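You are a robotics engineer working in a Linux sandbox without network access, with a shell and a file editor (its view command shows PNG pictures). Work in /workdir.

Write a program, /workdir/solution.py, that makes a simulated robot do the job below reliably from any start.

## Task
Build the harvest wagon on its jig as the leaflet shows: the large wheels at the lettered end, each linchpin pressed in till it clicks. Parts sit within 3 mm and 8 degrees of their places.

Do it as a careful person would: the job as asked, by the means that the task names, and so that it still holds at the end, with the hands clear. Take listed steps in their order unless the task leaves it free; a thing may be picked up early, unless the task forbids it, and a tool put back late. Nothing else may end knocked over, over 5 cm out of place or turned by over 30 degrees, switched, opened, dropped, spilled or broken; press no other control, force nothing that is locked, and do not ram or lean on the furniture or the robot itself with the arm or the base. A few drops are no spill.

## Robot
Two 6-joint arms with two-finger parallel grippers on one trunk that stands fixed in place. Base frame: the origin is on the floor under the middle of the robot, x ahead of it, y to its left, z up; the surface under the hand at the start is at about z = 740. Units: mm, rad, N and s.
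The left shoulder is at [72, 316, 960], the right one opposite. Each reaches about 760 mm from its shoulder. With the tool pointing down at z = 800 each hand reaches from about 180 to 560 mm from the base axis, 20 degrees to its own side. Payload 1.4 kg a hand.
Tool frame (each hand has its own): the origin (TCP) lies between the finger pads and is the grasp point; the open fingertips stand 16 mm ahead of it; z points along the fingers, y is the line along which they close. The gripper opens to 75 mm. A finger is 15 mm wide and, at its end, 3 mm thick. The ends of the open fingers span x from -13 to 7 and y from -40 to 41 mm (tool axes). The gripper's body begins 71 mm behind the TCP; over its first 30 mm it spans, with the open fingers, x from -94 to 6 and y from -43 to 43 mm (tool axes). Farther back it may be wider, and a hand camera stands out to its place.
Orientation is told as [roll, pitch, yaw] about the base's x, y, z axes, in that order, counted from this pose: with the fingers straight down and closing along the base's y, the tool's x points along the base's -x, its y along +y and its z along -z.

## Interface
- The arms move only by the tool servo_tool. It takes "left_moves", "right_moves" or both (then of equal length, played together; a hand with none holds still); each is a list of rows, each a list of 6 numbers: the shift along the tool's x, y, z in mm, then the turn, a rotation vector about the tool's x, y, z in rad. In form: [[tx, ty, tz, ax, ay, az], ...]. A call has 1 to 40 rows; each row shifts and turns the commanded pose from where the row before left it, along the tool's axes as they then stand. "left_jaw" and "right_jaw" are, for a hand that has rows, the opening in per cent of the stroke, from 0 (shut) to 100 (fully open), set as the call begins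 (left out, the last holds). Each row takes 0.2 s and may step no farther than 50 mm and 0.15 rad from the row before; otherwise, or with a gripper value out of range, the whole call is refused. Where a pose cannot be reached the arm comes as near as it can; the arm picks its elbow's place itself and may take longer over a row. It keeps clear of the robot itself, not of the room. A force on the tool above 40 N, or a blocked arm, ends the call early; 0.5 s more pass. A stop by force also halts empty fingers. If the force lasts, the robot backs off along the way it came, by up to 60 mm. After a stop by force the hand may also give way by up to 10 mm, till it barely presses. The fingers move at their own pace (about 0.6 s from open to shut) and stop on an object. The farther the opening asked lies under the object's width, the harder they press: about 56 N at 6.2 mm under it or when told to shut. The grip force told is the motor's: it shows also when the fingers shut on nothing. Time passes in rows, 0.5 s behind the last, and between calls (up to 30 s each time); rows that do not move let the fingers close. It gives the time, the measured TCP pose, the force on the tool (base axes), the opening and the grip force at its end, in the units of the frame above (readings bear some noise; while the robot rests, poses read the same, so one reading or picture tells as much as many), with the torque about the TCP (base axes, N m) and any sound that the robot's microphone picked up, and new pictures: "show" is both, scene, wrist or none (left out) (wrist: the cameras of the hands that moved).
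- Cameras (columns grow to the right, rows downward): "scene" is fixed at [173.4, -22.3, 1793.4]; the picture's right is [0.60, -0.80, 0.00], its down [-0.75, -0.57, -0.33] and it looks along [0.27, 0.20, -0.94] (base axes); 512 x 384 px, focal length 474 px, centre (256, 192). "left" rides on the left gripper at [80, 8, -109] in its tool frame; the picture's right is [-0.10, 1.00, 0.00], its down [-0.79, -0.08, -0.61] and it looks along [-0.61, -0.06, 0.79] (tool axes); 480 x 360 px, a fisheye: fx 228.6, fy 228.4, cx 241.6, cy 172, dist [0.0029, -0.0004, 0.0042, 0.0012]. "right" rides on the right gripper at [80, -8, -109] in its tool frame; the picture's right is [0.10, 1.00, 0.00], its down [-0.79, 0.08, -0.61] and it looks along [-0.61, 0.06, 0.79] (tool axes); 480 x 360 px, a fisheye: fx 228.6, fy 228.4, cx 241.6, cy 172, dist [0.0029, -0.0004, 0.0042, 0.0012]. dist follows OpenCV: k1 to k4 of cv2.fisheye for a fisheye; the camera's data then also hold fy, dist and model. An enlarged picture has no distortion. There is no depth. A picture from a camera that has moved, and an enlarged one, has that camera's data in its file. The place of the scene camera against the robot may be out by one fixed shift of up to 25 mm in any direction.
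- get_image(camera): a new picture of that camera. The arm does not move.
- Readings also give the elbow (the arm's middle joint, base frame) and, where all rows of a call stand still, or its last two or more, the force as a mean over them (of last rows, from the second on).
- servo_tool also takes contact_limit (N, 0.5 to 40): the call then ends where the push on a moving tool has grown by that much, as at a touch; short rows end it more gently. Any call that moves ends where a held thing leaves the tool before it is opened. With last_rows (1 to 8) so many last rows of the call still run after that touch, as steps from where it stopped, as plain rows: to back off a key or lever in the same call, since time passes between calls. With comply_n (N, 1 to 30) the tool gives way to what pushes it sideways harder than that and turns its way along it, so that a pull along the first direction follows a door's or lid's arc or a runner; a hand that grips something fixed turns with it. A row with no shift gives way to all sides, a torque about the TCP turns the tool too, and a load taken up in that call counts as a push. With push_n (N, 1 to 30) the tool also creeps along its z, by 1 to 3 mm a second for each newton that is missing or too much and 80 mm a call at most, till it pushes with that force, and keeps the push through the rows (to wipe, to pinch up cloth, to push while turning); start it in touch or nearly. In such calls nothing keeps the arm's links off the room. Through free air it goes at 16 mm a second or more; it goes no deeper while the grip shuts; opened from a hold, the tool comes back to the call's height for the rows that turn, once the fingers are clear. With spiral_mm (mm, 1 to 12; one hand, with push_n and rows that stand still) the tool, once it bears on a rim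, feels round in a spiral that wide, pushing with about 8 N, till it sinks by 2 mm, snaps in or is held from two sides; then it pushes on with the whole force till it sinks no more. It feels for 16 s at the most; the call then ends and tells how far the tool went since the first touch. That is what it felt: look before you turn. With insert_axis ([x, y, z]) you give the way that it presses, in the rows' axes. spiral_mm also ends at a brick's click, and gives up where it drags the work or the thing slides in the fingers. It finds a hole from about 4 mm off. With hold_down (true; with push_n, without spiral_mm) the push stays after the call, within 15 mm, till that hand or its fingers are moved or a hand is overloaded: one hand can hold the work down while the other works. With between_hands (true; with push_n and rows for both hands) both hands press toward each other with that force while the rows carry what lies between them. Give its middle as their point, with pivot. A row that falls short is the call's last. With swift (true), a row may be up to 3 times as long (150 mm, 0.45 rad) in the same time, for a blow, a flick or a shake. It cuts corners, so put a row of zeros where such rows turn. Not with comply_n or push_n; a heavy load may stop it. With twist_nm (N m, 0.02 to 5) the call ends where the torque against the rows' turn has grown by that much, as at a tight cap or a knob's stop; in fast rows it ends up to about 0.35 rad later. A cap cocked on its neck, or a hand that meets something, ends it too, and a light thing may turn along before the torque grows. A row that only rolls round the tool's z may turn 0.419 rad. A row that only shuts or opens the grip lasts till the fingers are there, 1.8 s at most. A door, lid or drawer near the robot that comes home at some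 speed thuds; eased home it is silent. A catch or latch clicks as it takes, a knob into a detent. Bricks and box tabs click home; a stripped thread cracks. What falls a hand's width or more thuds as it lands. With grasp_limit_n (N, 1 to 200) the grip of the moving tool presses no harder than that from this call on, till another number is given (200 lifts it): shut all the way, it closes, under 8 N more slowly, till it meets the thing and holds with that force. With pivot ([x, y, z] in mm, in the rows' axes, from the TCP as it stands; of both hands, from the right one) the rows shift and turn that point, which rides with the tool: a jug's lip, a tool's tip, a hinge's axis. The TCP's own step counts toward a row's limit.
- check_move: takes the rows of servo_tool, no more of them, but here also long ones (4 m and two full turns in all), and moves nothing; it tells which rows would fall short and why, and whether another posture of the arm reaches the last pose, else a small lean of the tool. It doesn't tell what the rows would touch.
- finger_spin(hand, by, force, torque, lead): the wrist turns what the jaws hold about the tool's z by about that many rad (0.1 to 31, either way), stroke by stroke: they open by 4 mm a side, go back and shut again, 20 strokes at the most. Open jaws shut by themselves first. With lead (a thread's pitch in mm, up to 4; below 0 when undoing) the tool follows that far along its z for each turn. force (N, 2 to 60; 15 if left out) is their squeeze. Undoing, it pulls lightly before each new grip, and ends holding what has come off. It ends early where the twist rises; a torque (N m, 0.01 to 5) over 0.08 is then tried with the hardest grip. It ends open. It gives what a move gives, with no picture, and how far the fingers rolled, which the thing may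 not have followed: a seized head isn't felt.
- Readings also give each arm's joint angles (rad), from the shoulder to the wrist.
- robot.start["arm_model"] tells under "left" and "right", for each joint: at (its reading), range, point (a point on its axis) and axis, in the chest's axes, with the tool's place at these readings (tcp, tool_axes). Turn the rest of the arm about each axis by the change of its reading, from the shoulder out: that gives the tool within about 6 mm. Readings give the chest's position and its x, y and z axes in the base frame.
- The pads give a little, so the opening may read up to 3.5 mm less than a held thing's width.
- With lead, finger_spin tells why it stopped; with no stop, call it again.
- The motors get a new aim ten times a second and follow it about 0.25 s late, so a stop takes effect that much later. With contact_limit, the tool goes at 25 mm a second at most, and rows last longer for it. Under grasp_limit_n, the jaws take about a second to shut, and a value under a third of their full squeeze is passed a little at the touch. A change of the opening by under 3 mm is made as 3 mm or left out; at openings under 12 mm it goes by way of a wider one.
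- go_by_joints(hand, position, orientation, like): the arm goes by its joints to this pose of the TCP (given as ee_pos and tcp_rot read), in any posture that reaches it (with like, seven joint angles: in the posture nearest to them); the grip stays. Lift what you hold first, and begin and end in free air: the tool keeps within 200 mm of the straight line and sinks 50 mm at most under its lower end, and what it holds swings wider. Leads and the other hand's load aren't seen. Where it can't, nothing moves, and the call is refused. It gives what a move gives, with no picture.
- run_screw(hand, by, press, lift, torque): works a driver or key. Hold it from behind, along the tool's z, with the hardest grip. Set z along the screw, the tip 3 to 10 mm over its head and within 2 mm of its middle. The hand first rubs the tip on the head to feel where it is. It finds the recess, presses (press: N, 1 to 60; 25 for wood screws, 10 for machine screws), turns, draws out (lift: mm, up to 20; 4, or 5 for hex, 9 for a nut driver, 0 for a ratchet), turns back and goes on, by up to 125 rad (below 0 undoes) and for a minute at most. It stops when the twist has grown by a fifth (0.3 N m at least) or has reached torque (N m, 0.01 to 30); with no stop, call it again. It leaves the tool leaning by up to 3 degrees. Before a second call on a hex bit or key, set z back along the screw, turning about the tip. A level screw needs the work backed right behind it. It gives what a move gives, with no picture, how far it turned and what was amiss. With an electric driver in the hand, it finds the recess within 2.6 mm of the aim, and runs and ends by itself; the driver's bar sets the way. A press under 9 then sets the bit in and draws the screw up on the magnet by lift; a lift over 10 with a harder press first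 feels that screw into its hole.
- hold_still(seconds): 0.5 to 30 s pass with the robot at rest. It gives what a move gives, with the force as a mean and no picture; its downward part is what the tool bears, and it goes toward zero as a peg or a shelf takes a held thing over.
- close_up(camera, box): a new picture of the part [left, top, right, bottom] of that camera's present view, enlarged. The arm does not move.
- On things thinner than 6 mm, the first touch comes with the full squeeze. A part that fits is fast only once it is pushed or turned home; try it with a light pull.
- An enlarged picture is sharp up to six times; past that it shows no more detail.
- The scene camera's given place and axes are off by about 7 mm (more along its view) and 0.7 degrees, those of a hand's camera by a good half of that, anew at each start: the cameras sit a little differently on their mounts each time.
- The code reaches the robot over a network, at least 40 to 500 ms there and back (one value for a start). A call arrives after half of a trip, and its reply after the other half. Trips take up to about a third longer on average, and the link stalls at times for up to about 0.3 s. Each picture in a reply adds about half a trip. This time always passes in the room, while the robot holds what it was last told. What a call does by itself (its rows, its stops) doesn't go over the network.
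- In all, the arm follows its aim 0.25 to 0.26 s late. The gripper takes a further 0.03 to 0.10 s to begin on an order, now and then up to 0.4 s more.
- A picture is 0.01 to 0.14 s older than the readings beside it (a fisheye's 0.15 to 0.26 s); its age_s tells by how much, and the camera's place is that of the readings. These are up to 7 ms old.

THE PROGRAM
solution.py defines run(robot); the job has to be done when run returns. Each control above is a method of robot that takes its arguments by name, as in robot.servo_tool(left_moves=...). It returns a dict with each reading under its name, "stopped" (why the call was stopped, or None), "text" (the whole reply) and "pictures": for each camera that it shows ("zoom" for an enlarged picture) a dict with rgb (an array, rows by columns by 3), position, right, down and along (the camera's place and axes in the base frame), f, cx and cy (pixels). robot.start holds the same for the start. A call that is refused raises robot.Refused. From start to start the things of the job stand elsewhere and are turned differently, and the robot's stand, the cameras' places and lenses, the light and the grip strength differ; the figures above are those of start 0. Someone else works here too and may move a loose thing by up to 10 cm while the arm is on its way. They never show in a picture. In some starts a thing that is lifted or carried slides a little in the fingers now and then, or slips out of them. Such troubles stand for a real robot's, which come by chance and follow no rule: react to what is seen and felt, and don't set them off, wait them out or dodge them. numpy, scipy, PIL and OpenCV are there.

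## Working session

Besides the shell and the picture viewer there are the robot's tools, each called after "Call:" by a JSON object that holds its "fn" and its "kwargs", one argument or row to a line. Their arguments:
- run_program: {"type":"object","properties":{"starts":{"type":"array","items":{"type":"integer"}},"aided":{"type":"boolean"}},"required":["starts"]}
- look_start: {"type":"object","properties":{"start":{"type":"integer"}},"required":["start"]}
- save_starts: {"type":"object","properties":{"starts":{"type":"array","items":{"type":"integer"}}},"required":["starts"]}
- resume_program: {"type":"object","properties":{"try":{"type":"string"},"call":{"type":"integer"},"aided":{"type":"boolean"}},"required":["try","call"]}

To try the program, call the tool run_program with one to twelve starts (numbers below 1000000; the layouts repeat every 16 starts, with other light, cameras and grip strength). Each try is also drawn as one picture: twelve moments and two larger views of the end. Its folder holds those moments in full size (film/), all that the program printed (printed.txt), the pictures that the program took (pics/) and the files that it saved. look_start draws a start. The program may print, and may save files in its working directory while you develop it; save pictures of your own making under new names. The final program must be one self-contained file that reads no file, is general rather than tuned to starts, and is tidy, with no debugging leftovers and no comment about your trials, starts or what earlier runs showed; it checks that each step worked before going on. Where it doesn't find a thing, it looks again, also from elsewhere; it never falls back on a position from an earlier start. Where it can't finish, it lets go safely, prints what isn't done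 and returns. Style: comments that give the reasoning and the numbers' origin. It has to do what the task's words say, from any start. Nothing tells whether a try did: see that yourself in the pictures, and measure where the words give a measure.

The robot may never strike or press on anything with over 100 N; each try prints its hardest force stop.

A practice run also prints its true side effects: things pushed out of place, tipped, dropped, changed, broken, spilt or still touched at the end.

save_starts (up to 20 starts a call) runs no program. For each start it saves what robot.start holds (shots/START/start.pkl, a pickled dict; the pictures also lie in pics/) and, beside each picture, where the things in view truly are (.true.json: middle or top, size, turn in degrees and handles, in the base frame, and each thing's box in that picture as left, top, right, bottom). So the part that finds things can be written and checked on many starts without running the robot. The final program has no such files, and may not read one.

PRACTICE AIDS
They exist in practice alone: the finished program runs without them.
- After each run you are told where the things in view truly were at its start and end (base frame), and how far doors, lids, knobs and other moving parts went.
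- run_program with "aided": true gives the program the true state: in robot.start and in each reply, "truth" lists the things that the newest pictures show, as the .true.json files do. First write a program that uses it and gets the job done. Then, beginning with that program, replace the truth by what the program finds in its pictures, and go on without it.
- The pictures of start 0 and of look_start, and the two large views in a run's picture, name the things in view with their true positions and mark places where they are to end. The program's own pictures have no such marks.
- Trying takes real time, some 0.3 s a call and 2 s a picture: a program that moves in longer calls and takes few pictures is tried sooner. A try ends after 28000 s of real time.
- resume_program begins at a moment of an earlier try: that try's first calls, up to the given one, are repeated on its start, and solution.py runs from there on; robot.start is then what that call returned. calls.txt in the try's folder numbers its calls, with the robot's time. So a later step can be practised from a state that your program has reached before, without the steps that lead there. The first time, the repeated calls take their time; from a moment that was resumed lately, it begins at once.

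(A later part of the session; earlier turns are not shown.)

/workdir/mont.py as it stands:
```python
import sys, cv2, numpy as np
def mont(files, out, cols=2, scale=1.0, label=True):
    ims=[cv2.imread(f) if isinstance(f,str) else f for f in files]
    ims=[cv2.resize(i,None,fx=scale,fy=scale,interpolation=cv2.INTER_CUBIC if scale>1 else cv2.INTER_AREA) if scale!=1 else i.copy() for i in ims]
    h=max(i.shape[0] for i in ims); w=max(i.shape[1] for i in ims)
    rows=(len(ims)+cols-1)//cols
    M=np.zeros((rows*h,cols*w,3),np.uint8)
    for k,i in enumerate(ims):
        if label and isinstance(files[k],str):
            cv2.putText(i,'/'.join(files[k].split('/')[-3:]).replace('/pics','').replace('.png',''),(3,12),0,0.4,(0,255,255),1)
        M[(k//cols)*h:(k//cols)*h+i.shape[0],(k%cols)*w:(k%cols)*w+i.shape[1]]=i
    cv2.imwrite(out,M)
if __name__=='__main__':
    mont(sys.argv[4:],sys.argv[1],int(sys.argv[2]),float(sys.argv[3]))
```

Call:
{"fn": "run_program", "kwargs": {
  "starts": [110,116,118,119,121,124]
}}

```text
start 110: the program ran to its end; ended at 1528 s after 632 calls; force stops 0; side effects: none; picture: runs/037_start110/film.png
truly, at the start (base frame, mm): large wheel middle [450.0, 352.0, 775.0], turned -164.0 degrees; small wheel middle [556.0, 382.0, 769.0], turned 16.0 degrees; stake side middle [489.0, 425.0, 769.0], turned -74.0 degrees; large wheel middle [620.0, 10.0, 775.0], turned 158.0 degrees; small wheel middle [722.0, -30.0, 769.0], turned -21.0 degrees; stake side middle [652.0, -67.0, 769.0], turned -112.0 degrees; wagon pumpkin middle [418.0, -26.0, 766.0], turned 136.0 degrees; linchpin middle [457.0, 204.0, 745.0], turned 77.0 degrees; linchpin middle [396.0, 275.0, 745.0], turned -82.0 degrees; linchpin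 middle [448.0, 47.0, 745.0], turned -86.0 degrees; linchpin middle [398.0, 62.0, 745.0], turned 44.0 degrees; brown kit box right front ear middle [419.0, -371.0, 741.0], turned to -0.0 degrees (shut 90.0, open 0.0); brown kit box inner wall middle [530.0, -318.0, 741.0], turned to 0.0 degrees (shut 90.0, open 0.0); brown kit box wall top middle [530.0, -345.0, 741.0], turned to -0.0 degrees (shut 90.0, open 0.0); brown kit box front wall middle [530.0, -373.0, 741.0], turned to -0.0 degrees (shut 90.0, open 0.0); brown kit box right side middle [419.0, -478.0, 741.0], turned to 0.0 degrees (shut 90.0, open 0.0)
truly, at the end (base frame, mm): large wheel middle [518.0, 229.0, 775.0], turned -180.0 degrees; small wheel middle [642.0, 228.0, 769.0], turned 0.0 degrees; stake side middle [580.0, 207.0, 821.0], turned -90.0 degrees; large wheel middle [518.0, 112.0, 775.0], turned -180.0 degrees; small wheel middle [642.0, 112.0, 769.0], turned 0.0 degrees; stake side middle [580.0, 133.0, 821.0], turned -90.0 degrees; wagon pumpkin middle [579.0, 170.0, 834.0], turned 164.0 degrees; linchpin middle [642.0, 94.0, 776.0], turned -86.0 degrees; linchpin middle [642.0, 247.0, 776.0], turned 53.0 degrees; linchpin middle [518.0, 94.0, 782.0], turned 144.0 degrees; linchpin middle [518.0, 247.0, 781.0], turned 135.0 degrees; brown kit box right front ear middle [419.0, -371.0, 741.0], turned to -0.0 degrees (shut 90.0, open 0.0); brown kit box inner wall middle [530.0, -318.0, 741.0], turned to 0.0 degrees (shut 90.0, open 0.0); brown kit box right side middle [419.0, -478.0, 741.0], turned to 0.0 degrees (shut 90.0, open 0.0); wheel rack middle [498.0, 397.0, 748.0], turned -74.0 degrees; brown kit box wall top middle [530.0, -345.0, 741.0], turned to -0.0 degrees (shut 90.0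, open 0.0)
truly, parts that move: brown kit box right front ear turns from 90 (shut) to 0 (open) degrees: -0 at the start, -0 to -0 on the way, -0 at the end; brown kit box inner wall turns from 90 (shut) to 0 (open) degrees: 0 at the start, 0 to 0 on the way, 0 at the end; brown kit box wall top turns from 90 (shut) to 0 (open) degrees: -0 at the start, -0 to -0 on the way, -0 at the end; brown kit box front wall turns from 90 (shut) to 0 (open) degrees: -0 at the start, -0 to -0 on the way, -0 at the end; brown kit box right side turns from 90 (shut) to 0 (open) degrees: 0 at the start, 0 to 0 on the way, 0 at the end; brown kit box left front ear turns from 90 (shut) to 0 (open) degrees: -0 at the start, -0 to -0 on the way, -0 at the end
The wagon is built.

start 116: the program ran to its end; ended at 1393 s after 586 calls; force stops 0; side effects: none; picture: runs/037_start116/film.png
truly, at the start (base frame, mm): large wheel middle [514.0, 443.0, 775.0], turned -160.0 degrees; small wheel middle [618.0, 480.0, 769.0], turned 19.0 degrees; stake side middle [549.0, 519.0, 769.0], turned -70.0 degrees; large wheel middle [426.0, 132.0, 775.0], turned 176.0 degrees; small wheel middle [536.0, 125.0, 769.0], turned -3.0 degrees; stake side middle [481.0, 68.0, 769.0], turned -94.0 degrees; wagon pumpkin middle [479.0, -38.0, 766.0], turned -89.0 degrees; linchpin middle [320.0, 292.0, 757.0], turned -90.0 degrees; linchpin middle [392.0, 416.0, 745.0], turned -149.0 degrees; linchpin middle [285.0, 201.0, 745.0], turned -123.0 degrees; linchpin middle [283.0, 135.0, 745.0], turned -106.0 degrees; brown kit box front wall middle [430.0, -273.0, 741.0], turned to -0.0 degrees (shut 90.0, open 0.0); brown kit box wall top middle [430.0, -245.0, 741.0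], turned to -0.0 degrees (shut 90.0, open 0.0); brown kit box right front ear middle [319.0, -271.0, 741.0], turned to -0.0 degrees (shut 90.0, open 0.0); brown kit box inner wall middle [430.0, -218.0, 741.0], turned to 0.0 degrees (shut 90.0, open 0.0); brown kit box middle [430.0, -378.0, 741.0], turned 180.0 degrees
truly, at the end (base frame, mm): large wheel middle [417.0, 329.0, 775.0], turned 0.0 degrees; small wheel middle [542.0, 213.0, 769.0], turned 0.0 degrees; stake side middle [480.0, 234.0, 821.0], turned -90.0 degrees; large wheel middle [418.0, 213.0, 776.0], turned 0.0 degrees; small wheel middle [541.0, 328.0, 769.0], turned 0.0 degrees; stake side middle [479.0, 307.0, 821.0], turned -90.0 degrees; wagon pumpkin middle [479.0, 270.0, 834.0], turned -59.0 degrees; linchpin middle [418.0, 347.0, 782.0], turned -63.0 degrees; linchpin middle [542.0, 347.0, 776.0], turned 72.0 degrees; linchpin middle [542.0, 194.0, 776.0], turned -117.0 degrees; linchpin middle [418.0, 194.0, 782.0], turned -19.0 degrees; brown kit box right front ear middle [319.0, -271.0, 741.0], turned to -0.0 degrees (shut 90.0, open 0.0); brown kit box right side middle [319.0, -378.0, 741.0], turned to 0.0 degrees (shut 90.0, open 0.0); brown kit box front wall middle [430.0, -273.0, 741.0], turned to -0.0 degrees (shut 90.0, open 0.0); brown kit box wall top middle [430.0, -245.0, 741.0], turned to -0.0 degrees (shut 90.0, open 0.0); brown kit box inner wall middle [430.0, -218.0, 741.0], turned to 0.0 degrees (shut 90.0, open 0.0)
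truly, parts that move: brown kit box front wall turns from 90 (shut) to 0 (open) degrees: -0 at the start, -0 to -0 on the way, -0 at the end; brown kit box wall top turns from 90 (shut) to 0 (open) degrees: -0 at the start, -0 to -0 on the way, -0 at the end; brown kit box right front ear turns from 90 (shut) to 0 (open) degrees: -0 at the start, -0 to -0 on the way, -0 at the end; brown kit box inner wall turns from 90 (shut) to 0 (open) degrees: 0 at the start, 0 to 0 on the way, 0 at the end; brown kit box right side turns from 90 (shut) to 0 (open) degrees: 0 at the start, 0 to 0 on the way, 0 at the end; brown kit box left front ear turns from 90 (shut) to 0 (open) degrees: -0 at the start, -0 to -0 on the way, -0 at the end
The wagon is built.

start 118: the program ran to its end; ended at 2127 s after 897 calls; force stops 0; side effects: none; picture: runs/037_start118/film.png
truly, at the start (base frame, mm): large wheel middle [331.0, 103.0, 775.0], turned -174.0 degrees; small wheel middle [441.0, 114.0, 769.0], turned 6.0 degrees; stake side middle [383.0, 169.0, 769.0], turned -84.0 degrees; large wheel middle [324.0, -194.0, 775.0], turned -178.0 degrees; small wheel middle [434.0, -190.0, 769.0], turned 2.0 degrees; stake side middle [384.0, -252.0, 769.0], turned -88.0 degrees; wagon pumpkin middle [591.0, -276.0, 766.0], turned -6.0 degrees; linchpin middle [230.0, 120.0, 745.0], turned 28.0 degrees; linchpin middle [231.0, 79.0, 745.0], turned 137.0 degrees; linchpin middle [216.0, -92.0, 745.0], turned 137.0 degrees; linchpin middle [246.0, -161.0, 745.0], turned 35.0 degrees; linchpin block middle [270.0, -30.0, 748.0], turned -90.0 degrees; wheel rack middle [383.0, -222.0, 748.0], turned -88.0 degrees; wagon bed middle [457.0, -30.0, 805.0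], turned -90.0 degrees; wheel rack middle [386.0, 139.0, 748.0], turned -84.0 degrees; brown kit box inner wall middle [380.0, -518.0, 741.0], turned to 0.0 degrees (shut 90.0, open 0.0)
truly, at the end (base frame, mm): large wheel middle [367.0, 29.0, 775.0], turned -180.0 degrees; small wheel middle [491.0, 29.0, 769.0], turned 0.0 degrees; stake side middle [383.0, 168.0, 769.0], turned -84.0 degrees; large wheel middle [367.0, -89.0, 775.0], turned -180.0 degrees; small wheel middle [491.0, -87.0, 769.0], turned 0.0 degrees; stake side middle [384.0, -253.0, 769.0], turned -88.0 degrees; wagon pumpkin middle [591.0, -276.0, 766.0], turned -6.0 degrees; linchpin middle [367.0, 47.0, 782.0], turned 8.0 degrees; linchpin middle [491.0, 47.0, 776.0], turned 41.0 degrees; brown kit box right front ear middle [269.0, -571.0, 741.0], turned to -0.0 degrees (shut 90.0, open 0.0); brown kit box right side middle [269.0, -678.0, 741.0], turned to 0.0 degrees (shut 90.0, open 0.0); wheel rack middle [386.0, 139.0, 748.0], turned -84.0 degrees; brown kit box inner wall middle [380.0, -518.0, 741.0], turned to 0.0 degrees (shut 90.0, open 0.0); brown kit box wall top middle [380.0, -545.0, 741.0], turned to -0.0 degrees (shut 90.0, open 0.0); brown kit box front wall middle [380.0, -573.0, 741.0], turned to -0.0 degrees (shut 90.0, open 0.0); brown kit box right back ear middle [269.0, -784.0, 741.0], turned to 0.0 degrees (shut 90.0, open 0.0)
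truly, parts that move: brown kit box inner wall turns from 90 (shut) to 0 (open) degrees: 0 at the start, 0 to 0 on the way, 0 at the end; brown kit box right front ear turns from 90 (shut) to 0 (open) degrees: -0 at the start, -0 to -0 on the way, -0 at the end; brown kit box wall top turns from 90 (shut) to 0 (open) degrees: -0 at the start, -0 to -0 on the way, -0 at the end; brown kit box front wall turns from 90 (shut) to 0 (open) degrees: -0 at the start, -0 to -0 on the way, -0 at the end; brown kit box left front ear turns from 90 (shut) to 0 (open) degrees: -0 at the start, -0 to -0 on the way, -0 at the end; brown kit box left side turns from 90 (shut) to 0 (open) degrees: 0 at the start, 0 to 0 on the way, 0 at the end; brown kit box back wall turns from 90 (shut) to 0 (open) degrees: -0 at the start, -0 to -0 on the way, -0 at the end; brown kit box right side turns from 90 (shut) to 0 (open) degrees: 0 at the start, 0 to 0 on the way, 0 at the end
rear left linchpin: the linchpin has to be taken anew
pumpkin: the pumpkin is not where it was
pumpkin: no pumpkin can be found and reached
pumpkin: no pumpkin can be found and reached
pumpkin: no pumpkin can be found and reached
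pumpkin: no pumpkin can be found and reached
pumpkin: no pumpkin can be found and reached
pumpkin: no pumpkin can be found and reached
gave up on the pumpkin
Not done: pumpkin, left stake side, right stake side

start 119: the program ran to its end; ended at 2231 s after 859 calls; force stops 0; side effects: none; picture: runs/037_start119/film.png
truly, at the start (base frame, mm): large wheel middle [375.0, 437.0, 775.0], turned 152.0 degrees; small wheel middle [472.0, 385.0, 769.0], turned -28.0 degrees; stake side middle [454.0, 463.0, 769.0], turned -118.0 degrees; large wheel middle [338.0, 89.0, 775.0], turned 174.0 degrees; small wheel middle [447.0, 77.0, 769.0], turned -6.0 degrees; stake side middle [389.0, 23.0, 769.0], turned -96.0 degrees; wagon pumpkin middle [602.0, -37.0, 766.0], turned 43.0 degrees; linchpin middle [254.0, 383.0, 745.0], turned -157.0 degrees; linchpin middle [305.0, 375.0, 745.0], turned 89.0 degrees; linchpin middle [324.0, 220.0, 757.0], turned -89.0 degrees; linchpin middle [294.0, 197.0, 745.0], turned 176.0 degrees; brown kit box wall top middle [430.0, -295.0, 741.0], turned to -0.0 degrees (shut 90.0, open 0.0); brown kit box front wall middle [430.0, -323.0, 741.0], turned to -0.0 degrees (shut 90.0, open 0.0); brown kit box inner wall middle [430.0, -268.0, 741.0], turned to 0.0 degrees (shut 90.0, open 0.0); brown kit box right front ear middle [319.0, -321.0, 741.0], turned to -0.0 degrees (shut 90.0, open 0.0); brown kit box middle [430.0, -428.0, 741.0], turned 180.0 degrees
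truly, at the end (base frame, mm): large wheel middle [416.0, 279.0, 775.0], turned 0.0 degrees; small wheel middle [540.0, 280.0, 769.0], turned 0.0 degrees; stake side middle [478.0, 257.0, 821.0], turned -90.0 degrees; large wheel middle [416.0, 163.0, 775.0], turned 180.0 degrees; small wheel middle [540.0, 161.0, 769.0], turned 0.0 degrees; stake side middle [478.0, 184.0, 821.0], turned -90.0 degrees; wagon pumpkin middle [478.0, 221.0, 834.0], turned 92.0 degrees; linchpin middle [540.0, 297.0, 776.0], turned 13.0 degrees; linchpin middle [540.0, 144.0, 776.0], turned -106.0 degrees; linchpin middle [416.0, 297.0, 782.0], turned -73.0 degrees; linchpin middle [416.0, 144.0, 782.0], turned -47.0 degrees; brown kit box right front ear middle [319.0, -321.0, 741.0], turned to -0.0 degrees (shut 90.0, open 0.0); brown kit box wall top middle [430.0, -295.0, 741.0], turned to -0.0 degrees (shut 90.0, open 0.0); brown kit box right side middle [319.0, -428.0, 741.0], turned to 0.0 degrees (shut 90.0, open 0.0); brown kit box inner wall middle [430.0, -268.0, 741.0], turned to 0.0 degrees (shut 90.0, open 0.0); brown kit box front wall middle [430.0, -323.0, 741.0], turned to -0.0 degrees (shut 90.0, open 0.0)
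truly, parts that move: brown kit box wall top turns from 90 (shut) to 0 (open) degrees: -0 at the start, -0 to -0 on the way, -0 at the end; brown kit box front wall turns from 90 (shut) to 0 (open) degrees: -0 at the start, -0 to -0 on the way, -0 at the end; brown kit box inner wall turns from 90 (shut) to 0 (open) degrees: 0 at the start, 0 to 0 on the way, 0 at the end; brown kit box right front ear turns from 90 (shut) to 0 (open) degrees: -0 at the start, -0 to -0 on the way, -0 at the end; brown kit box right side turns from 90 (shut) to 0 (open) degrees: 0 at the start, 0 to 0 on the way, 0 at the end; brown kit box left front ear turns from 90 (shut) to 0 (open) degrees: -0 at the start, -0 to -0 on the way, -0 at the end
front left linchpin: the linchpin has to be taken anew
front right linchpin: the right arm finds no free way
left stake side: the left stake side does not go in
The wagon is built.

start 121: the program ran to its end; ended at 2692 s after 1155 calls; force stops 0; side effects: none; picture: runs/037_start121/film.png
truly, at the start (base frame, mm): large wheel middle [468.0, 234.0, 775.0], turned 173.0 degrees; small wheel middle [577.0, 222.0, 769.0], turned -7.0 degrees; stake side middle [532.0, 287.0, 769.0], turned -97.0 degrees; large wheel middle [389.0, -66.0, 775.0], turned 172.0 degrees; small wheel middle [498.0, -82.0, 769.0], turned -8.0 degrees; stake side middle [438.0, -134.0, 769.0], turned -98.0 degrees; wagon pumpkin middle [610.0, -155.0, 766.0], turned -173.0 degrees; linchpin middle [316.0, 224.0, 745.0], turned 47.0 degrees; linchpin middle [366.0, 261.0, 745.0], turned -129.0 degrees; linchpin middle [261.0, 26.0, 745.0], turned 169.0 degrees; linchpin middle [288.0, -73.0, 745.0], turned -131.0 degrees; brown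 kit box right front ear middle [319.0, -471.0, 741.0], turned to -0.0 degrees (shut 90.0, open 0.0); linchpin block middle [320.0, 70.0, 748.0], turned -90.0 degrees; brown kit box inner wall middle [430.0, -418.0, 741.0], turned to 0.0 degrees (shut 90.0, open 0.0); brown kit box wall top middle [430.0, -445.0, 741.0], turned to -0.0 degrees (shut 90.0, open 0.0); brown kit box front wall middle [430.0, -473.0, 741.0], turned to -0.0 degrees (shut 90.0, open 0.0)
truly, at the end (base frame, mm): large wheel middle [420.0, 129.0, 775.0], turned 179.0 degrees; small wheel middle [544.0, 128.0, 769.0], turned -1.0 degrees; stake side middle [290.0, -245.0, 744.0], turned -150.0 degrees; large wheel middle [419.0, 11.0, 775.0], turned 179.0 degrees; small wheel middle [543.0, 10.0, 769.0], turned -1.0 degrees; stake side middle [493.0, -287.0, 744.0], turned -96.0 degrees; wagon pumpkin middle [482.0, 70.0, 834.0], turned -151.0 degrees; linchpin middle [543.0, -7.0, 776.0], turned -42.0 degrees; linchpin middle [420.0, 147.0, 782.0], turned 106.0 degrees; linchpin middle [544.0, 146.0, 776.0], turned 5.0 degrees; linchpin middle [419.0, -6.0, 782.0], turned 38.0 degrees; brown kit box right front ear middle [319.0, -471.0, 741.0], turned to -0.0 degrees (shut 90.0, open 0.0); brown kit box inner wall middle [430.0, -418.0, 741.0], turned to 0.0 degrees (shut 90.0, open 0.0); brown kit box wall top middle [430.0, -445.0, 741.0], turned to -0.0 degrees (shut 90.0, open 0.0); brown kit box front wall middle [430.0, -473.0, 741.0], turned to -0.0 degrees (shut 90.0, open 0.0); brown kit box right side middle [319.0, -578.0, 741.0], turned to 0.0 degrees (shut 90.0, open 0.0)
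truly, parts that move: brown kit box right front ear turns from 90 (shut) to 0 (open) degrees: -0 at the start, -0 to -0 on the way, -0 at the end; brown kit box inner wall turns from 90 (shut) to 0 (open) degrees: 0 at the start, 0 to 0 on the way, 0 at the end; brown kit box wall top turns from 90 (shut) to 0 (open) degrees: -0 at the start, -0 to -0 on the way, -0 at the end; brown kit box front wall turns from 90 (shut) to 0 (open) degrees: -0 at the start, -0 to -0 on the way, -0 at the end; brown kit box right side turns from 90 (shut) to 0 (open) degrees: 0 at the start, 0 to 0 on the way, 0 at the end; brown kit box left front ear turns from 90 (shut) to 0 (open) degrees: -0 at the start, -0 to -0 on the way, -0 at the end
left stake side: the left stake side does not go in
left stake side: the left stake side does not go in
left stake side: the left stake side does not go in
left stake side: the stake side has to be taken anew
left stake side: the left stake side does not go in
left stake side: the left stake side does not go in
left stake side: the left stake side does not go in
gave up on the left stake side
Not done: left stake side, right stake side

start 124: the program ran to its end; ended at 2004 s after 869 calls; force stops 0; side effects: none; picture: runs/037_start124/film.png
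truly, at the start (base frame, mm): large wheel middle [396.0, 152.0, 775.0], turned -173.0 degrees; small wheel middle [505.0, 166.0, 769.0], turned 7.0 degrees; stake side middle [446.0, 219.0, 769.0], turned -83.0 degrees; large wheel middle [336.0, -201.0, 775.0], turned 178.0 degrees; small wheel middle [446.0, -204.0, 769.0], turned -1.0 degrees; stake side middle [393.0, -263.0, 769.0], turned -92.0 degrees; wagon pumpkin middle [560.0, -184.0, 766.0], turned 16.0 degrees; linchpin middle [301.0, 138.0, 745.0], turned 78.0 degrees; linchpin middle [224.0, 102.0, 745.0], turned -117.0 degrees; linchpin middle [232.0, -173.0, 745.0], turned 89.0 degrees; linchpin middle [308.0, 2.0, 745.0], turned -67.0 degrees; brown kit box right front ear middle [269.0, -571.0, 741.0], turned to -0.0 degrees (shut 90.0, open 0.0); brown kit box inner wall middle [380.0, -518.0, 741.0], turned to 0.0 degrees (shut 90.0, open 0.0); brown kit box wall top middle [380.0, -545.0, 741.0], turned to -0.0 degrees (shut 90.0, open 0.0); wheel rack middle [450.0, 189.0, 748.0], turned -83.0 degrees; wagon bed middle [457.0, -30.0, 805.0], turned -90.0 degrees
truly, at the end (base frame, mm): large wheel middle [369.0, -88.0, 775.0], turned 0.0 degrees; small wheel middle [493.0, 29.0, 769.0], turned 180.0 degrees; stake side middle [431.0, -66.0, 821.0], turned -90.0 degrees; large wheel middle [369.0, 29.0, 775.0], turned 0.0 degrees; small wheel middle [493.0, -91.0, 770.0], turned 1.0 degrees; stake side middle [431.0, 8.0, 821.0], turned -90.0 degrees; wagon pumpkin middle [431.0, -29.0, 834.0], turned 46.0 degrees; linchpin middle [493.0, 47.0, 776.0], turned -29.0 degrees; linchpin middle [369.0, 47.0, 782.0], turned 62.0 degrees; linchpin middle [369.0, -106.0, 782.0], turned -117.0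 degrees; linchpin middle [493.0, -106.0, 779.0], turned 25.0 degrees; brown kit box inner wall middle [380.0, -518.0, 741.0], turned to 0.0 degrees (shut 90.0, open 0.0); brown kit box right front ear middle [269.0, -571.0, 741.0], turned to -0.0 degrees (shut 90.0, open 0.0); brown kit box wall top middle [380.0, -545.0, 741.0], turned to -0.0 degrees (shut 90.0, open 0.0); brown kit box front wall middle [380.0, -573.0, 741.0], turned to -0.0 degrees (shut 90.0, open 0.0); wheel rack middle [450.0, 189.0, 748.0], turned -83.0 degrees
truly, parts that move: brown kit box right front ear turns from 90 (shut) to 0 (open) degrees: -0 at the start, -0 to -0 on the way, -0 at the end; brown kit box inner wall turns from 90 (shut) to 0 (open) degrees: 0 at the start, 0 to 0 on the way, 0 at the end; brown kit box wall top turns from 90 (shut) to 0 (open) degrees: -0 at the start, -0 to -0 on the way, -0 at the end; brown kit box front wall turns from 90 (shut) to 0 (open) degrees: -0 at the start, -0 to -0 on the way, -0 at the end; brown kit box right side turns from 90 (shut) to 0 (open) degrees: 0 at the start, 0 to 0 on the way, 0 at the end; brown kit box left front ear turns from 90 (shut) to 0 (open) degrees: -0 at the start, -0 to -0 on the way, -0 at the end
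rear right linchpin: the left arm cannot reach that far
front right linchpin: the front right linchpin is not home
front right linchpin: the front right linchpin is not home
front right linchpin: the front right linchpin is not home
front right linchpin: the front right linchpin is not home
front right linchpin: the front right linchpin is not home
solution.py:1728: RuntimeWarning: invalid value encountered in arccos
  say('pick', thing.kind.name, thing.centre, hand.side, 'lean', np.degrees(np.arccos(-(thing.pose @ tool)[2, 2])).round(), grasp.point, grasp.width)  #D
front right linchpin: the front right linchpin is not home
pumpkin: the pumpkin is not home
pumpkin: the pumpkin is not home
The wagon is built.
```

```bash
cd /workdir && cat lg.sh ov.py && grep -n -A60 "===== pumpkin" runs/037_start118/dev.txt | grep -v "settle" | cut -c1-170 | head -60
```

```text
# lg.sh RUN START FROM-PATTERN [exclude]
sed -n "/$3/,\$p" runs/$(printf %03d $1)_start$2/dev.txt | grep -v "^  File\|^    \|^$\|Traceback${4:+\\|$4}" | sed 's/  */ /g; s/\[ /[/g; s/ \]/]/g' | cut -c1-170
"""ov.py RUN START cols scale calls... : pictures with the fits' marks"""
import sys,glob,pickle,cv2,numpy as np
from mont import mont
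d=glob.glob(f'runs/{int(sys.argv[1]):03d}_start{sys.argv[2]}')[0]; D=pickle.load(open(d+'/log.pkl','rb'))
files=sorted((f for f in glob.glob(d+'/pics/*.png') if '/000_' not in f),key=lambda f:int(f.split('/')[-1].split('_')[0]))
FILES={}
for i,l in enumerate(D['log']):
    if isinstance(l[2],dict):
        for c in l[2]['pictures']: FILES.setdefault(i+1,[]).append(files.pop(0))
FILES[0]=[d+'/pics/000_scene.png']
cols,k=int(sys.argv[3]),float(sys.argv[4]); ims=[]
for a in sys.argv[5:]:
    plain=a.endswith('p'); a=a.rstrip('p')
    for n in range(int(a.split('-')[0]),int(a.split('-')[-1])+1):
        for f in FILES.get(n,[]):
            im=cv2.resize(cv2.imread(f),None,fx=k,fy=k,interpolation=cv2.INTER_CUBIC if k>=1 else cv2.INTER_AREA)
            for call,name,who,ag,P,F,N,S in ([] if plain else D['marks'] or []):
                if call==n and (who!='best_of' or ag>.55):
                    r=np.abs(((F-P)*N).sum(1))
                    for (u,v),g in zip(P,(r<1.2)&(S>.25)): cv2.circle(im,(int(((u+.5)*k-.5)*16),int(((v+.5)*k-.5)*16)),12,(255,120,0) if g else (255,0,255),-1,cv2.LINE_AA,4)
            cv2.putText(im,str(n),(3,14),0,0.5,(0,255,255),1); ims.append(im)
mont(ims,'v/a.png',cols,1); print(len(ims))
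495:[531 1316s] ===== pumpkin
496-[531 1316s] pick pumpkin [ 583.67 -266.91  766.48] right lean 35.0 [ 0.  0. 20.] 52.5
497-[535 1332s]   fit PUMPKIN look_at pics [535] agree 0.28 n 60/216 move [ 0.94  5.51 -1.28] [-0.6   0.25  2.16] sd [0.46 0.23 0.77]
498-[535 1332s] TROUBLE pumpkin the pumpkin is not where it was
499-[544 1350s]   fit WAGON sight_wagon pics [544] agree 0.74 n 258/445 move [-0.67  0.6  -0.18] [ 0.01 -0.02  0.14] sd [0.4  1.21 1.04]
500-[545 1350s] review rack 0.97 0.6 355 364 [ 0.09 -0.91  0.28 -0.   -0.   -0.01]
501-[546 1350s] review rack 0.76 0.47 152 238 [ 0.1   0.52  0.29  0.   -0.    0.  ]
502-[547 1350s] review pin block 0.89 0.51 209 247 [-0.02 -0.07  0.11  0.    0.    0.  ]
503-[548 1350s] review stake side 0.66 0.39 385 646 [-0.01  0.09 -0.12  0.    0.    0.  ]
504-[549 1350s] review stake side 0.85 0.53 363 557 [ 0.21 -0.12 -0.12  0.    0.    0.  ]
505-[552 1358s] search -150 140 ['pumpkin']
506-[556 1370s] search -150 -140 ['pumpkin']
507-[559 1382s] search -150 280 ['pumpkin']
508-[562 1391s] search -150 -320 ['pumpkin']
509-[566 1397s] search 0 140 ['pumpkin']
510-[569 1406s] search 0 -140 ['pumpkin']
511-[572 1418s] search 0 280 ['pumpkin']
512-[575 1427s] search 0 -320 ['pumpkin']
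513-[579 1434s] search 150 140 ['pumpkin']
514-[583 1443s] search 150 -140 ['pumpkin']
515-[587 1452s] search 150 280 ['pumpkin']
516-[590 1458s] search 150 -320 ['pumpkin']
517-[593 1461s] TROUBLE pumpkin no pumpkin can be found and reached
518-[602 1480s]   fit WAGON sight_wagon pics [602] agree 0.76 n 263/441 move [-0.68  0.58 -0.16] [ 0.01 -0.02  0.14] sd [0.39 1.21 1.03]
519-[603 1480s] review rack 0.96 0.6 351 362 [-0.04 -0.24  0.23 -0.   -0.   -0.  ]
520-[604 1480s] review rack 0.76 0.46 131 207 [-0.06 -0.49  0.28 -0.    0.   -0.  ]
521-[605 1480s] review pin block 0.89 0.51 209 248 [-0.01 -0.1   0.09 -0.    0.    0.  ]
522-[606 1480s] review stake side 0.65 0.39 389 647 [-0.02  0.11 -0.1   0.    0.    0.  ]
523-[607 1480s] review stake side 0.84 0.52 355 548 [-0.03  0.19 -0.06  0.    0.    0.  ]
524-[610 1488s] search -150 140 ['pumpkin']
525-[614 1500s] search -150 -140 ['pumpkin']
526-[617 1512s] search -150 280 ['pumpkin']
527-[620 1520s] search -150 -320 ['pumpkin']
528-[624 1526s] search 0 140 ['pumpkin']
529-[627 1536s] search 0 -140 ['pumpkin']
530-[630 1547s] search 0 280 ['pumpkin']
531-[633 1557s] search 0 -320 ['pumpkin']
532-[637 1563s] search 150 140 ['pumpkin']
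533-[641 1572s] search 150 -140 ['pumpkin']
534-[645 1581s] search 150 280 ['pumpkin']
535-[648 1587s] search 150 -320 ['pumpkin']
536-[651 1592s] TROUBLE pumpkin no pumpkin can be found and reached
537-[660 1611s]   fit WAGON sight_wagon pics [660] agree 0.76 n 264/442 move [-0.68  0.59 -0.17] [ 0.01 -0.02  0.15] sd [0.39 1.21 1.03]
538-[661 1611s] review rack 0.98 0.6 354 362 [-0.03 -0.17  0.19 -0.    0.    0.  ]
539-[662 1611s] review rack 0.74 0.45 128 212 [-0.02 -0.32  0.25 -0.    0.    0.  ]
540-[663 1611s] review pin block 0.89 0.51 211 248 [-0.01 -0.09  0.08 -0.    0.   -0.  ]
541-[664 1611s] review stake side 0.66 0.39 379 637 [-0.03  0.06 -0.09  0.    0.    0.  ]
542-[665 1611s] review stake side 0.85 0.53 347 535 [-0.01  0.08 -0.07  0.    0.    0.  ]
543-[668 1619s] search -150 140 ['pumpkin']
544-[672 1631s] search -150 -140 ['pumpkin']
545-[675 1643s] search -150 280 ['pumpkin']
546-[678 1651s] search -150 -320 ['pumpkin']
547-[682 1657s] search 0 140 ['pumpkin']
548-[685 1667s] search 0 -140 ['pumpkin']
549-[688 1678s] search 0 280 ['pumpkin']
550-[691 1688s] search 0 -320 ['pumpkin']
551-[695 1694s] search 150 140 ['pumpkin']
552-[699 1703s] search 150 -140 ['pumpkin']
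553-[703 1712s] search 150 280 ['pumpkin']
554-[706 1718s] search 150 -320 ['pumpkin']
```

View /workdir/runs/037_start118/film.png

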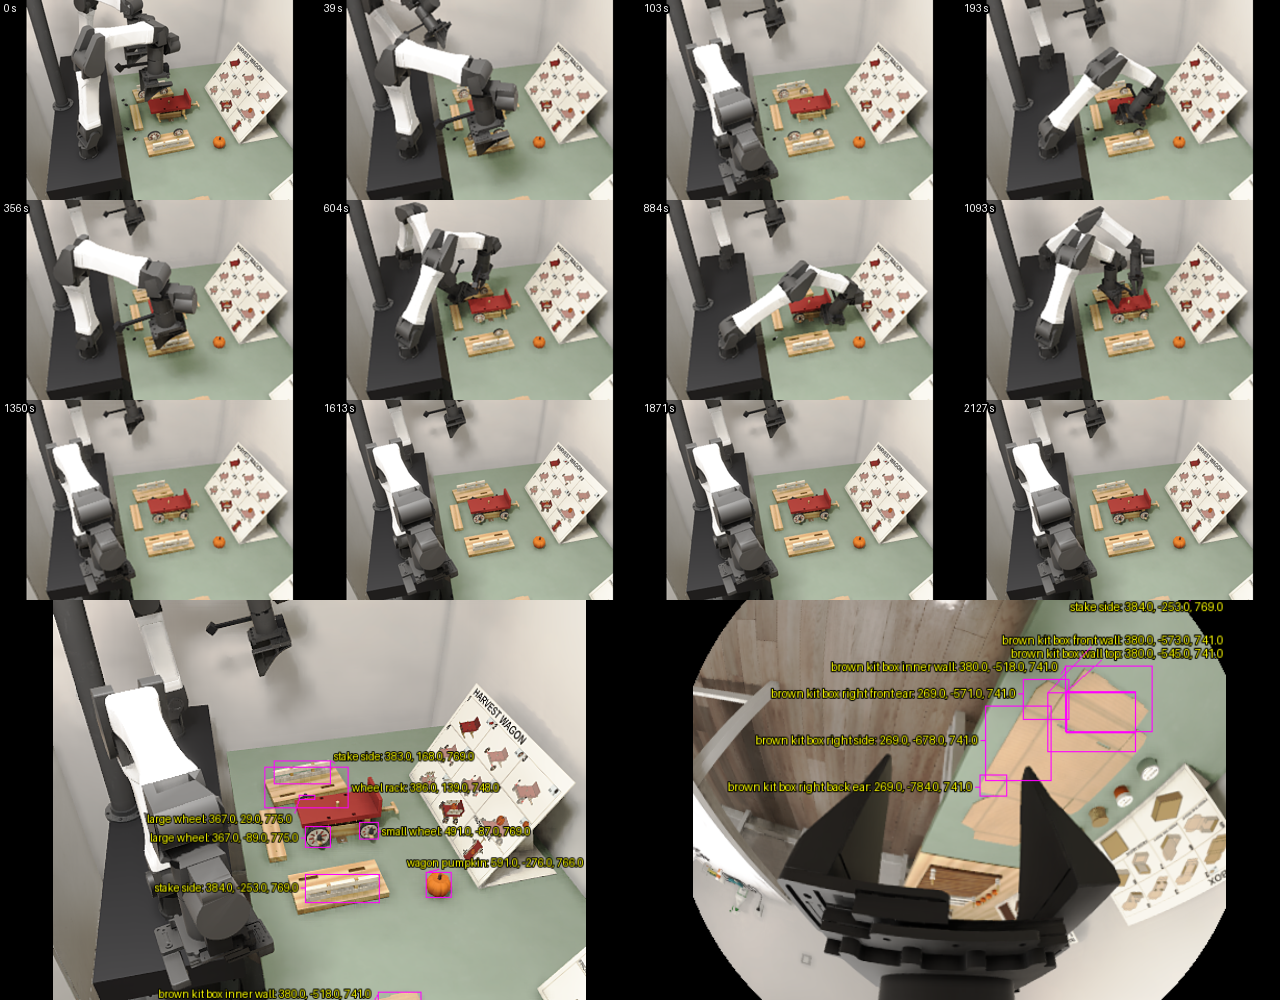

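```bash
cd /workdir && python3 ov.py 118 118 3 0.9 535 2>/dev/null; python3 ov.py 37 118 3 0.85 535 535p 584-585 591-593 && cat src/vis.py
```

```text
5


# ------------------------------------------------------------------------------------------------ solid models

# The materials' colours in white light, as the cameras show them. No edge is sought beside 'unknown'.
COLOURS = dict(table=(150, 170, 145), red=(195, 62, 58), wood=(232, 195, 142), black=(56, 54, 58),
               white=(232, 226, 210), steel=(185, 185, 182), orange=(235, 125, 30), stem=(70, 42, 30),
               socket=(60, 16, 15), bore=(85, 55, 28), unknown=(150, 170, 145))
MATERIAL = {name: i for i, name in enumerate(COLOURS)}
RGB = np.array(list(COLOURS.values()), np.float32)
FAR = 30.0  # gaps wider than this are all the same to the planner


class Solid:
    """A convex lump: its planes serve for hiding and for distances, its edges for matching."""

    def __init__(self, points, material='unknown', weight=1.0):
        hull = ConvexHull(points)
        eq = hull.equations
        self.material, self.weight = MATERIAL[material], weight * (material != 'unknown')
        self.planes = eq[np.unique(np.round(eq, 4), axis=0, return_index=True)[1]]
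        self.triangles, self.corners = hull.points[hull.simplices], hull.points[hull.vertices]
        self.centre = self.corners.mean(0)
        self.radius = np.linalg.norm(self.corners - self.centre, axis=1).max()
        face, k = np.nonzero(hull.neighbors > np.arange(len(eq))[:, None])
        n1, n2 = eq[face, :3], eq[hull.neighbors[face, k], :3]
        bend = (n1 * n2).sum(1)
        real = bend < 0.99999
        self.a, self.b = (hull.points[hull.simplices[face, (k + i) % 3]][real] for i in (1, 2))
        self.n1, self.n2, self.crease = n1[real], n2[real], bend[real] < 0.8

    def skin(self, spacing):
        """Points all over the surface, about `spacing` apart, the corners among them."""
        points = [self.corners]
        for a, b, c in self.triangles:
            n = int(max(length(b - a), length(c - a), length(c - b)) / spacing * 1.5) + 1
            i, j = np.triu_indices(n + 1)
            points.append(a + np.outer(i, b - a) / n + np.outer(n - j, c - a) / n)
        points = np.vstack(points)
        return points[np.unique(np.round(points / spacing), axis=0, return_index=True)[1]]


class Shape(list):
    """Solids that move as one, with a ball round them all. A body is a (shape, pose) pair."""

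    def __init__(self, solids):
        super().__init__(solids)
        corners = np.vstack([s.corners for s in solids])
        self.centre = (corners.min(0) + corners.max(0)) / 2
        self.radius = np.linalg.norm(corners - self.centre, axis=1).max()


def box(x, y, z, *look):
    return Solid(list(itertools.product(x, y, z)), *look)


def lathe(profile, *look, place=np.eye(4), sides=32):
    """A turned shape about z from (height, radius) pairs; the polygon straddles the circle."""
    t = (np.arange(sides) + 0.5) * 2 * np.pi / sides
    ring = np.c_[np.cos(t), np.sin(t), 0 * t] * 2 / (1 + np.cos(np.pi / sides))
    return Solid(apply(place, np.vstack([ring * r + Z * h for h, r in profile])), *look)


def gap(balls, bodies):
    """The least distance between balls (rows of x, y, z, radius) and bodies; below zero they overlap."""
    least = FAR
    for shape, T in bodies:
        offset = balls[:, :3] - apply(T, shape.centre)
        near = balls[np.einsum('ij,ij->i', offset, offset) < (shape.radius + max(least, 0) + balls[:, 3]) ** 2]
        if not len(near):
            continue
        points = apply(inv(T), near[:, :3])
        for solid in shape:
            offset = points - solid.centre
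            i = np.einsum('ij,ij->i', offset, offset) < (solid.radius + max(least, 0) + near[:, 3]) ** 2
            if i.any():
                outside = (points[i] @ solid.planes[:, :3].T + solid.planes[:, 3]).max(1)
                least = min(least, (outside - near[i, 3]).min())
    return least


def carried(T, balls):
    return np.c_[apply(T, balls[:, :3]), balls[:, 3]]


def cast(bodies, eye, rays, floor=TABLE):
    """Distance, material and upward share of the normal where each ray from `eye` first meets something."""
    depth = np.where(rays[:, 2] < -1e-3, (floor - eye[2]) / np.minimum(rays[:, 2], -1e-3), 1e5)
    material, up = np.zeros(len(rays), int), np.ones(len(rays))

    def grazing(ball, origin, directions):
        v = ball.centre - origin
        return np.nonzero(v @ v - np.maximum(directions @ v, 0) ** 2 < ball.radius ** 2)[0]

    for shape, T in bodies:
        origin, directions = apply(inv(T), eye), rays @ T[:3, :3]
        if not len(grazing(shape, origin, directions)):
            continue
        for s in shape:
            near = grazing(s, origin, directions)
            if not len(near):
                continue
            slope = directions[near] @ s.planes[:, :3].T
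            t = -(s.planes[:, :3] @ origin + s.planes[:, 3]) / np.where(np.abs(slope) < 1e-9, 1e-9, slope)
            entries = np.where(slope < 0, t, -1e9)
            face, entry = entries.argmax(1), entries.max(1)
            hit = (entry < np.where(slope < 0, 1e9, t).min(1)) & (entry > 0) & (entry < depth[near])
            i = near[hit]
            depth[i], material[i], up[i] = entry[hit], s.material, s.planes[face[hit], :3] @ T[2, :3]
    return depth, material, up


# ---------------------------------------------------------------------------------- fitting models to pictures

def features(rgb):
    """Log brightness and two log colour ratios: exposure and colour cast only shift them."""
    r, g, b = np.moveaxis(np.log(rgb.astype(np.float32) + 14), -1, 0)
    return np.stack([0.17 * (r + g + b), 1.8 * (r - g), 0.9 * (g - b)], -1)


class Picture:
    """One picture with its lens. `told` is the camera's pose as given, `camera` the one believed."""

    def __init__(self, data, camera=None):
        self.colour = np.ascontiguousarray(data['rgb'], np.float32)
        self.size = np.array(self.colour.shape[1::-1])
        self.f = np.array([data['f'], data.get('fy', data['f'])])
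        self.c = np.array([data['cx'], data['cy']]) - 0.5   # array indices count from the first pixel's middle
        self.fisheye = data.get('model') == 'fisheye'
        if self.fisheye:
            self.angle = np.linspace(0, 2.0, 400)
            self.bent = self.angle * np.polyval(np.r_[data['dist'][::-1], 1], self.angle ** 2)
        axes = Rotation.from_matrix(np.array([data['right'], data['down'], data['along']]).T).as_matrix()
        self.told = pose(axes, data['position'])
        self.camera = self.told if camera is None else camera

    def project(self, points):
        p = (np.atleast_2d(points) - self.camera[:3, 3]) @ self.camera[:3, :3]
        if self.fisheye:
            r = np.hypot(p[:, 0], p[:, 1]) + 1e-9
            scale = np.interp(np.arctan2(r, p[:, 2]), self.angle, self.bent) / r
        else:
            scale = 1 / np.maximum(p[:, 2], 1.0)
        return self.c + self.f * p[:, :2] * scale[:, None]

    def rays(self, pixels):
        m = (np.atleast_2d(pixels) - self.c) / self.f
        r = np.hypot(m[:, 0], m[:, 1]) + 1e-9
        t = np.interp(r, self.bent, self.angle) if self.fisheye else np.arctan(r)
        return np.c_[m * (np.sin(t) / r)[:, None], np.cos(t)] @ self.camera[:3, :3].T

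    def scale(self, point):
        """Pixels for a millimetre at that point."""
        return self.f[0] / length(point - self.camera[:3, 3])

    def inside(self, pixels, margin=3):
        ok = ((pixels >= margin) & (pixels < self.size - margin)).all(-1)
        if self.fisheye:  # the lens's circle of light fades out at about one focal length from the middle
            ok &= np.linalg.norm(pixels - self.c, axis=-1) < self.f[0]
        return ok

    def sample(self, pixels, image=None):
        pixels = np.asarray(pixels, np.float32)
        return cv2.remap(self.colour if image is None else image, pixels[..., 0], pixels[..., 1], cv2.INTER_LINEAR,
                         borderMode=cv2.BORDER_REPLICATE)


def likeness(found, expected):
    """0 to 1: how well a colour step in a picture agrees with the expected one, in kind and in size."""
    dot = np.maximum((found * expected).sum(-1), 0)
    size = (expected ** 2).sum(-1)
    return np.tanh(2.2 * dot / size) * dot ** 2 / (size * (found ** 2).sum(-1) + 1e-6)


class Outline:
    """Points on the visible edges of a body, each with the colour step to expect there."""

    def __init__(self, picture, body, others, spacing):
        self.picture = picture
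        eye, (shape, T) = picture.camera[:3, 3], body
        origin = apply(inv(T), eye)
        A, B, weight = [], [], []
        for s in shape:
            if s.weight:
                front1, front2 = (((origin - s.a) * n).sum(1) > 0 for n in (s.n1, s.n2))
                use = (front1 != front2) | (front1 & s.crease)
                A.append(apply(T, s.a[use]))
                B.append(apply(T, s.b[use]))
                weight.append(np.full(use.sum(), s.weight))
        A, B, weight = np.vstack(A), np.vstack(B), np.concatenate(weight)
        spans = np.minimum(np.linalg.norm(picture.project(A) - picture.project(B), axis=1), 2000)
        ends = np.cumsum(spans)
        at = np.arange(spacing / 2, spans.sum() - 1e-6, spacing)
        edge = np.searchsorted(ends, at)
        P = B[edge] + (A - B)[edge] * ((ends[edge] - at) / spans[edge])[:, None]
        uv = picture.project(P)
        ok = picture.inside(uv) & ((P - eye) @ picture.camera[:3, 2] > 10)
        edge, P, uv = edge[ok], P[ok], uv[ok]
        tangent = picture.project(P + 1e-3 * (B - A)[edge]) - uv
        normal = tangent[:, ::-1] * (1, -1) / (np.linalg.norm(tangent, axis=1)[:, None] + 1e-12)
        probes = picture.rays(np.vstack([uv + k * normal for k in (0, -1.2, 1.2, -2.5, 2.5)]))
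        depth, material, up = (v.reshape(5, -1) for v in cast([body] + others, eye, probes))
        # The light comes from above, so upright faces are the darker ones.
        shaded = RGB[material[1:3]] * (0.7 + 0.3 * np.maximum(up[1:3], -0.3))[..., None]
        step = np.diff(features(shaded), axis=0)[0]
        size, distance = np.linalg.norm(step, axis=1), np.linalg.norm(P - eye, axis=1)
        ok = (depth[0] > distance - 0.4) & (size > 0.12) & (material != MATERIAL['unknown']).all(0)
        # An edge right beside another one can't be told from it.
        ok &= (depth[1:].min(0) > distance - 25) & (material[1] == material[3]) & (material[2] == material[4])
        self.points, self.pixels, self.normal, self.step = P[ok], uv[ok], normal[ok], step[ok]
        self.weight = (weight[edge] * np.where(material[1] == material[2], 0.3, 1) * np.minimum(size / 0.4, 1))[ok]

    def best_shift(self, reach):
        """The shift of the whole outline, within `reach` pixels, that agrees best; and how well it does."""
        grain = max(1.0, reach / 12)
        image = self.picture.colour if grain < 1.5 else cv2.GaussianBlur(self.picture.colour, (0, 0), 0.6 * grain)
        k = np.arange(-int(reach / grain), int(reach / grain) + 1) * grain
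        shifts = np.stack(np.meshgrid(k, k), -1).reshape(-1, 2)
        i = np.arange(0, len(self.pixels), len(self.pixels) // 150 + 1)
        at, across = self.pixels[i, None] + shifts, self.normal[i, None] * (0.8 + 0.7 * grain)
        found = features(self.picture.sample(at + across, image)) - features(self.picture.sample(at - across, image))
        score = self.weight[i] @ (likeness(found, self.step[i, None]) * self.picture.inside(at))
        best = np.argmax(score * (1 - 0.1 * (shifts ** 2).sum(1) / reach ** 2))
        return shifts[best], score[best] / self.weight[i].sum()

    def match(self, pixels, reach):
        """Seeks each point's edge along its normal: where it lies (`found`) and how `sure` that is."""
        s = np.arange(-reach - 3, reach + 3.1, 0.5)
        line = pixels[:, None] + s[:, None] * self.normal[:, None]
        along = self.normal[:, None, ::-1] * (1, -1)
        rgb = sum(self.picture.sample(line + k * along) for k in (-1.2, 0, 1.2)) / 3
        F = features(rgb)
        mid = np.arange(6, len(s) - 6)
        like = likeness(F[:, mid + 3] - F[:, mid - 3], self.step[:, None])
        sharp = np.maximum(((F[:, mid + 1] - F[:, mid - 1]) * self.step[:, None]).sum(-1), 0)
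        sharp /= sharp.max(1, initial=1e-6)[:, None]
        best = np.argmax(like * (0.6 + 0.4 * sharp) * (1 - 0.35 * (s[mid] / (reach + 0.5)) ** 2), 1)
        rows = np.arange(len(pixels))
        # Ratios lean toward the darker side, so the edge itself is placed by the plain colours.
        window = rgb[rows[:, None], mid[best][:, None] + np.arange(-6, 7)]
        slope = ((window[:, 2:] - window[:, :-2]) * (window[:, 10] - window[:, 2])[:, None]).sum(-1)
        slope = np.maximum(slope[:, 1:-1] - 0.4 * np.maximum(slope[:, 2:9].max(1), 0)[:, None], 0) + 1e-9
        place = s[mid[best]] + 0.5 * (slope @ np.arange(-4, 5)) / slope.sum(1)
        self.found = pixels + place[:, None] * self.normal
        self.sure = like[rows, best] * self.picture.inside(pixels)


class Fit:
    """Shifts and turns bodies as one, about `centre`, till their edges lie on those in the pictures.

    spread: how far off they may be, three shifts and three turns along `axes`, or an earlier fit's covariance.
    search: how far to look for them (mm).
    Gives `motion` and its `covariance`; of the `expected` outline points, the `count` and the share (`agreement`)
    that were found; and a `score`, which is that share weighted by how well the colours match.
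    """

    def __init__(self, pictures, bodies, others, centre, spread, axes=np.eye(3), search=0.0, rounds=(5, 3, 1.5)):
        self.motion, self.agreement, self.score, self.count, self.expected = np.eye(4), 0.0, 0.0, 0, 0
        basis = np.linalg.cholesky(spread) if np.ndim(spread) == 2 else np.kron(np.eye(2), axes) * spread
        self.covariance = basis @ basis.T
        radius = max(shape.radius for shape, _ in bodies)
        x = np.zeros(6)
        for n, reach in enumerate(rounds):
            now = [(shape, self.motion @ T) for shape, T in bodies]
            lines = [Outline(p, body, now[:i] + now[i + 1:] + others, np.clip(radius * p.scale(centre) / 12, 1.5, 4))
                     for p in pictures for i, body in enumerate(now)]
            self.lines = lines = [line for line in lines if len(line.points) >= 5]
            if not lines:
                return
            for line in lines:
                far = search * line.picture.scale(centre) if n == 0 else 0
                line.match(line.pixels + (line.best_shift(far)[0] if far > 2 else 0), reach)
                line.home = apply(inv(self.motion), line.points)
                line.unit = max(1.0, 0.28 * line.picture.scale(centre))   # the models are good to about 0.3 mm

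            def misses(x):
                M = motion(basis @ x, centre)
                return np.concatenate([((line.picture.project(apply(M, line.home)) - line.found) * line.normal).sum(1)
                                       / line.unit for line in lines])

            weight, sure = (np.concatenate([getattr(line, k) for line in lines]) for k in ('weight', 'sure'))
            r = misses(x)
            for soft in (max(4 * reach, np.abs(r).mean() * 2), reach, 0.5 * reach, max(0.25 * reach, 0.5)):
                J = np.array([misses(x + d) - r for d in 1e-3 * np.eye(6)]).T * 1e3
                # Neighbouring points err alike, so each counts as if it were good to 1.5 px only.
                w = weight * sure * (sure > 0.15) / (1 + (r / soft) ** 2) ** 2 / 1.5 ** 2
                normal = J.T @ (J * w[:, None]) + np.eye(6)
                x -= np.linalg.solve(normal, J.T @ (w * r) + x)
                r = misses(x)
            self.motion = motion(basis @ x, centre)
        good = (np.abs(r) < 1.2) & (sure > 0.25)
        self.agreement, self.count, self.expected = weight @ good / weight.sum(), int(good.sum()), len(good)
        self.score = weight @ (good * sure) / weight.sum()
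        self.covariance = basis @ np.linalg.inv(normal) @ basis.T
```

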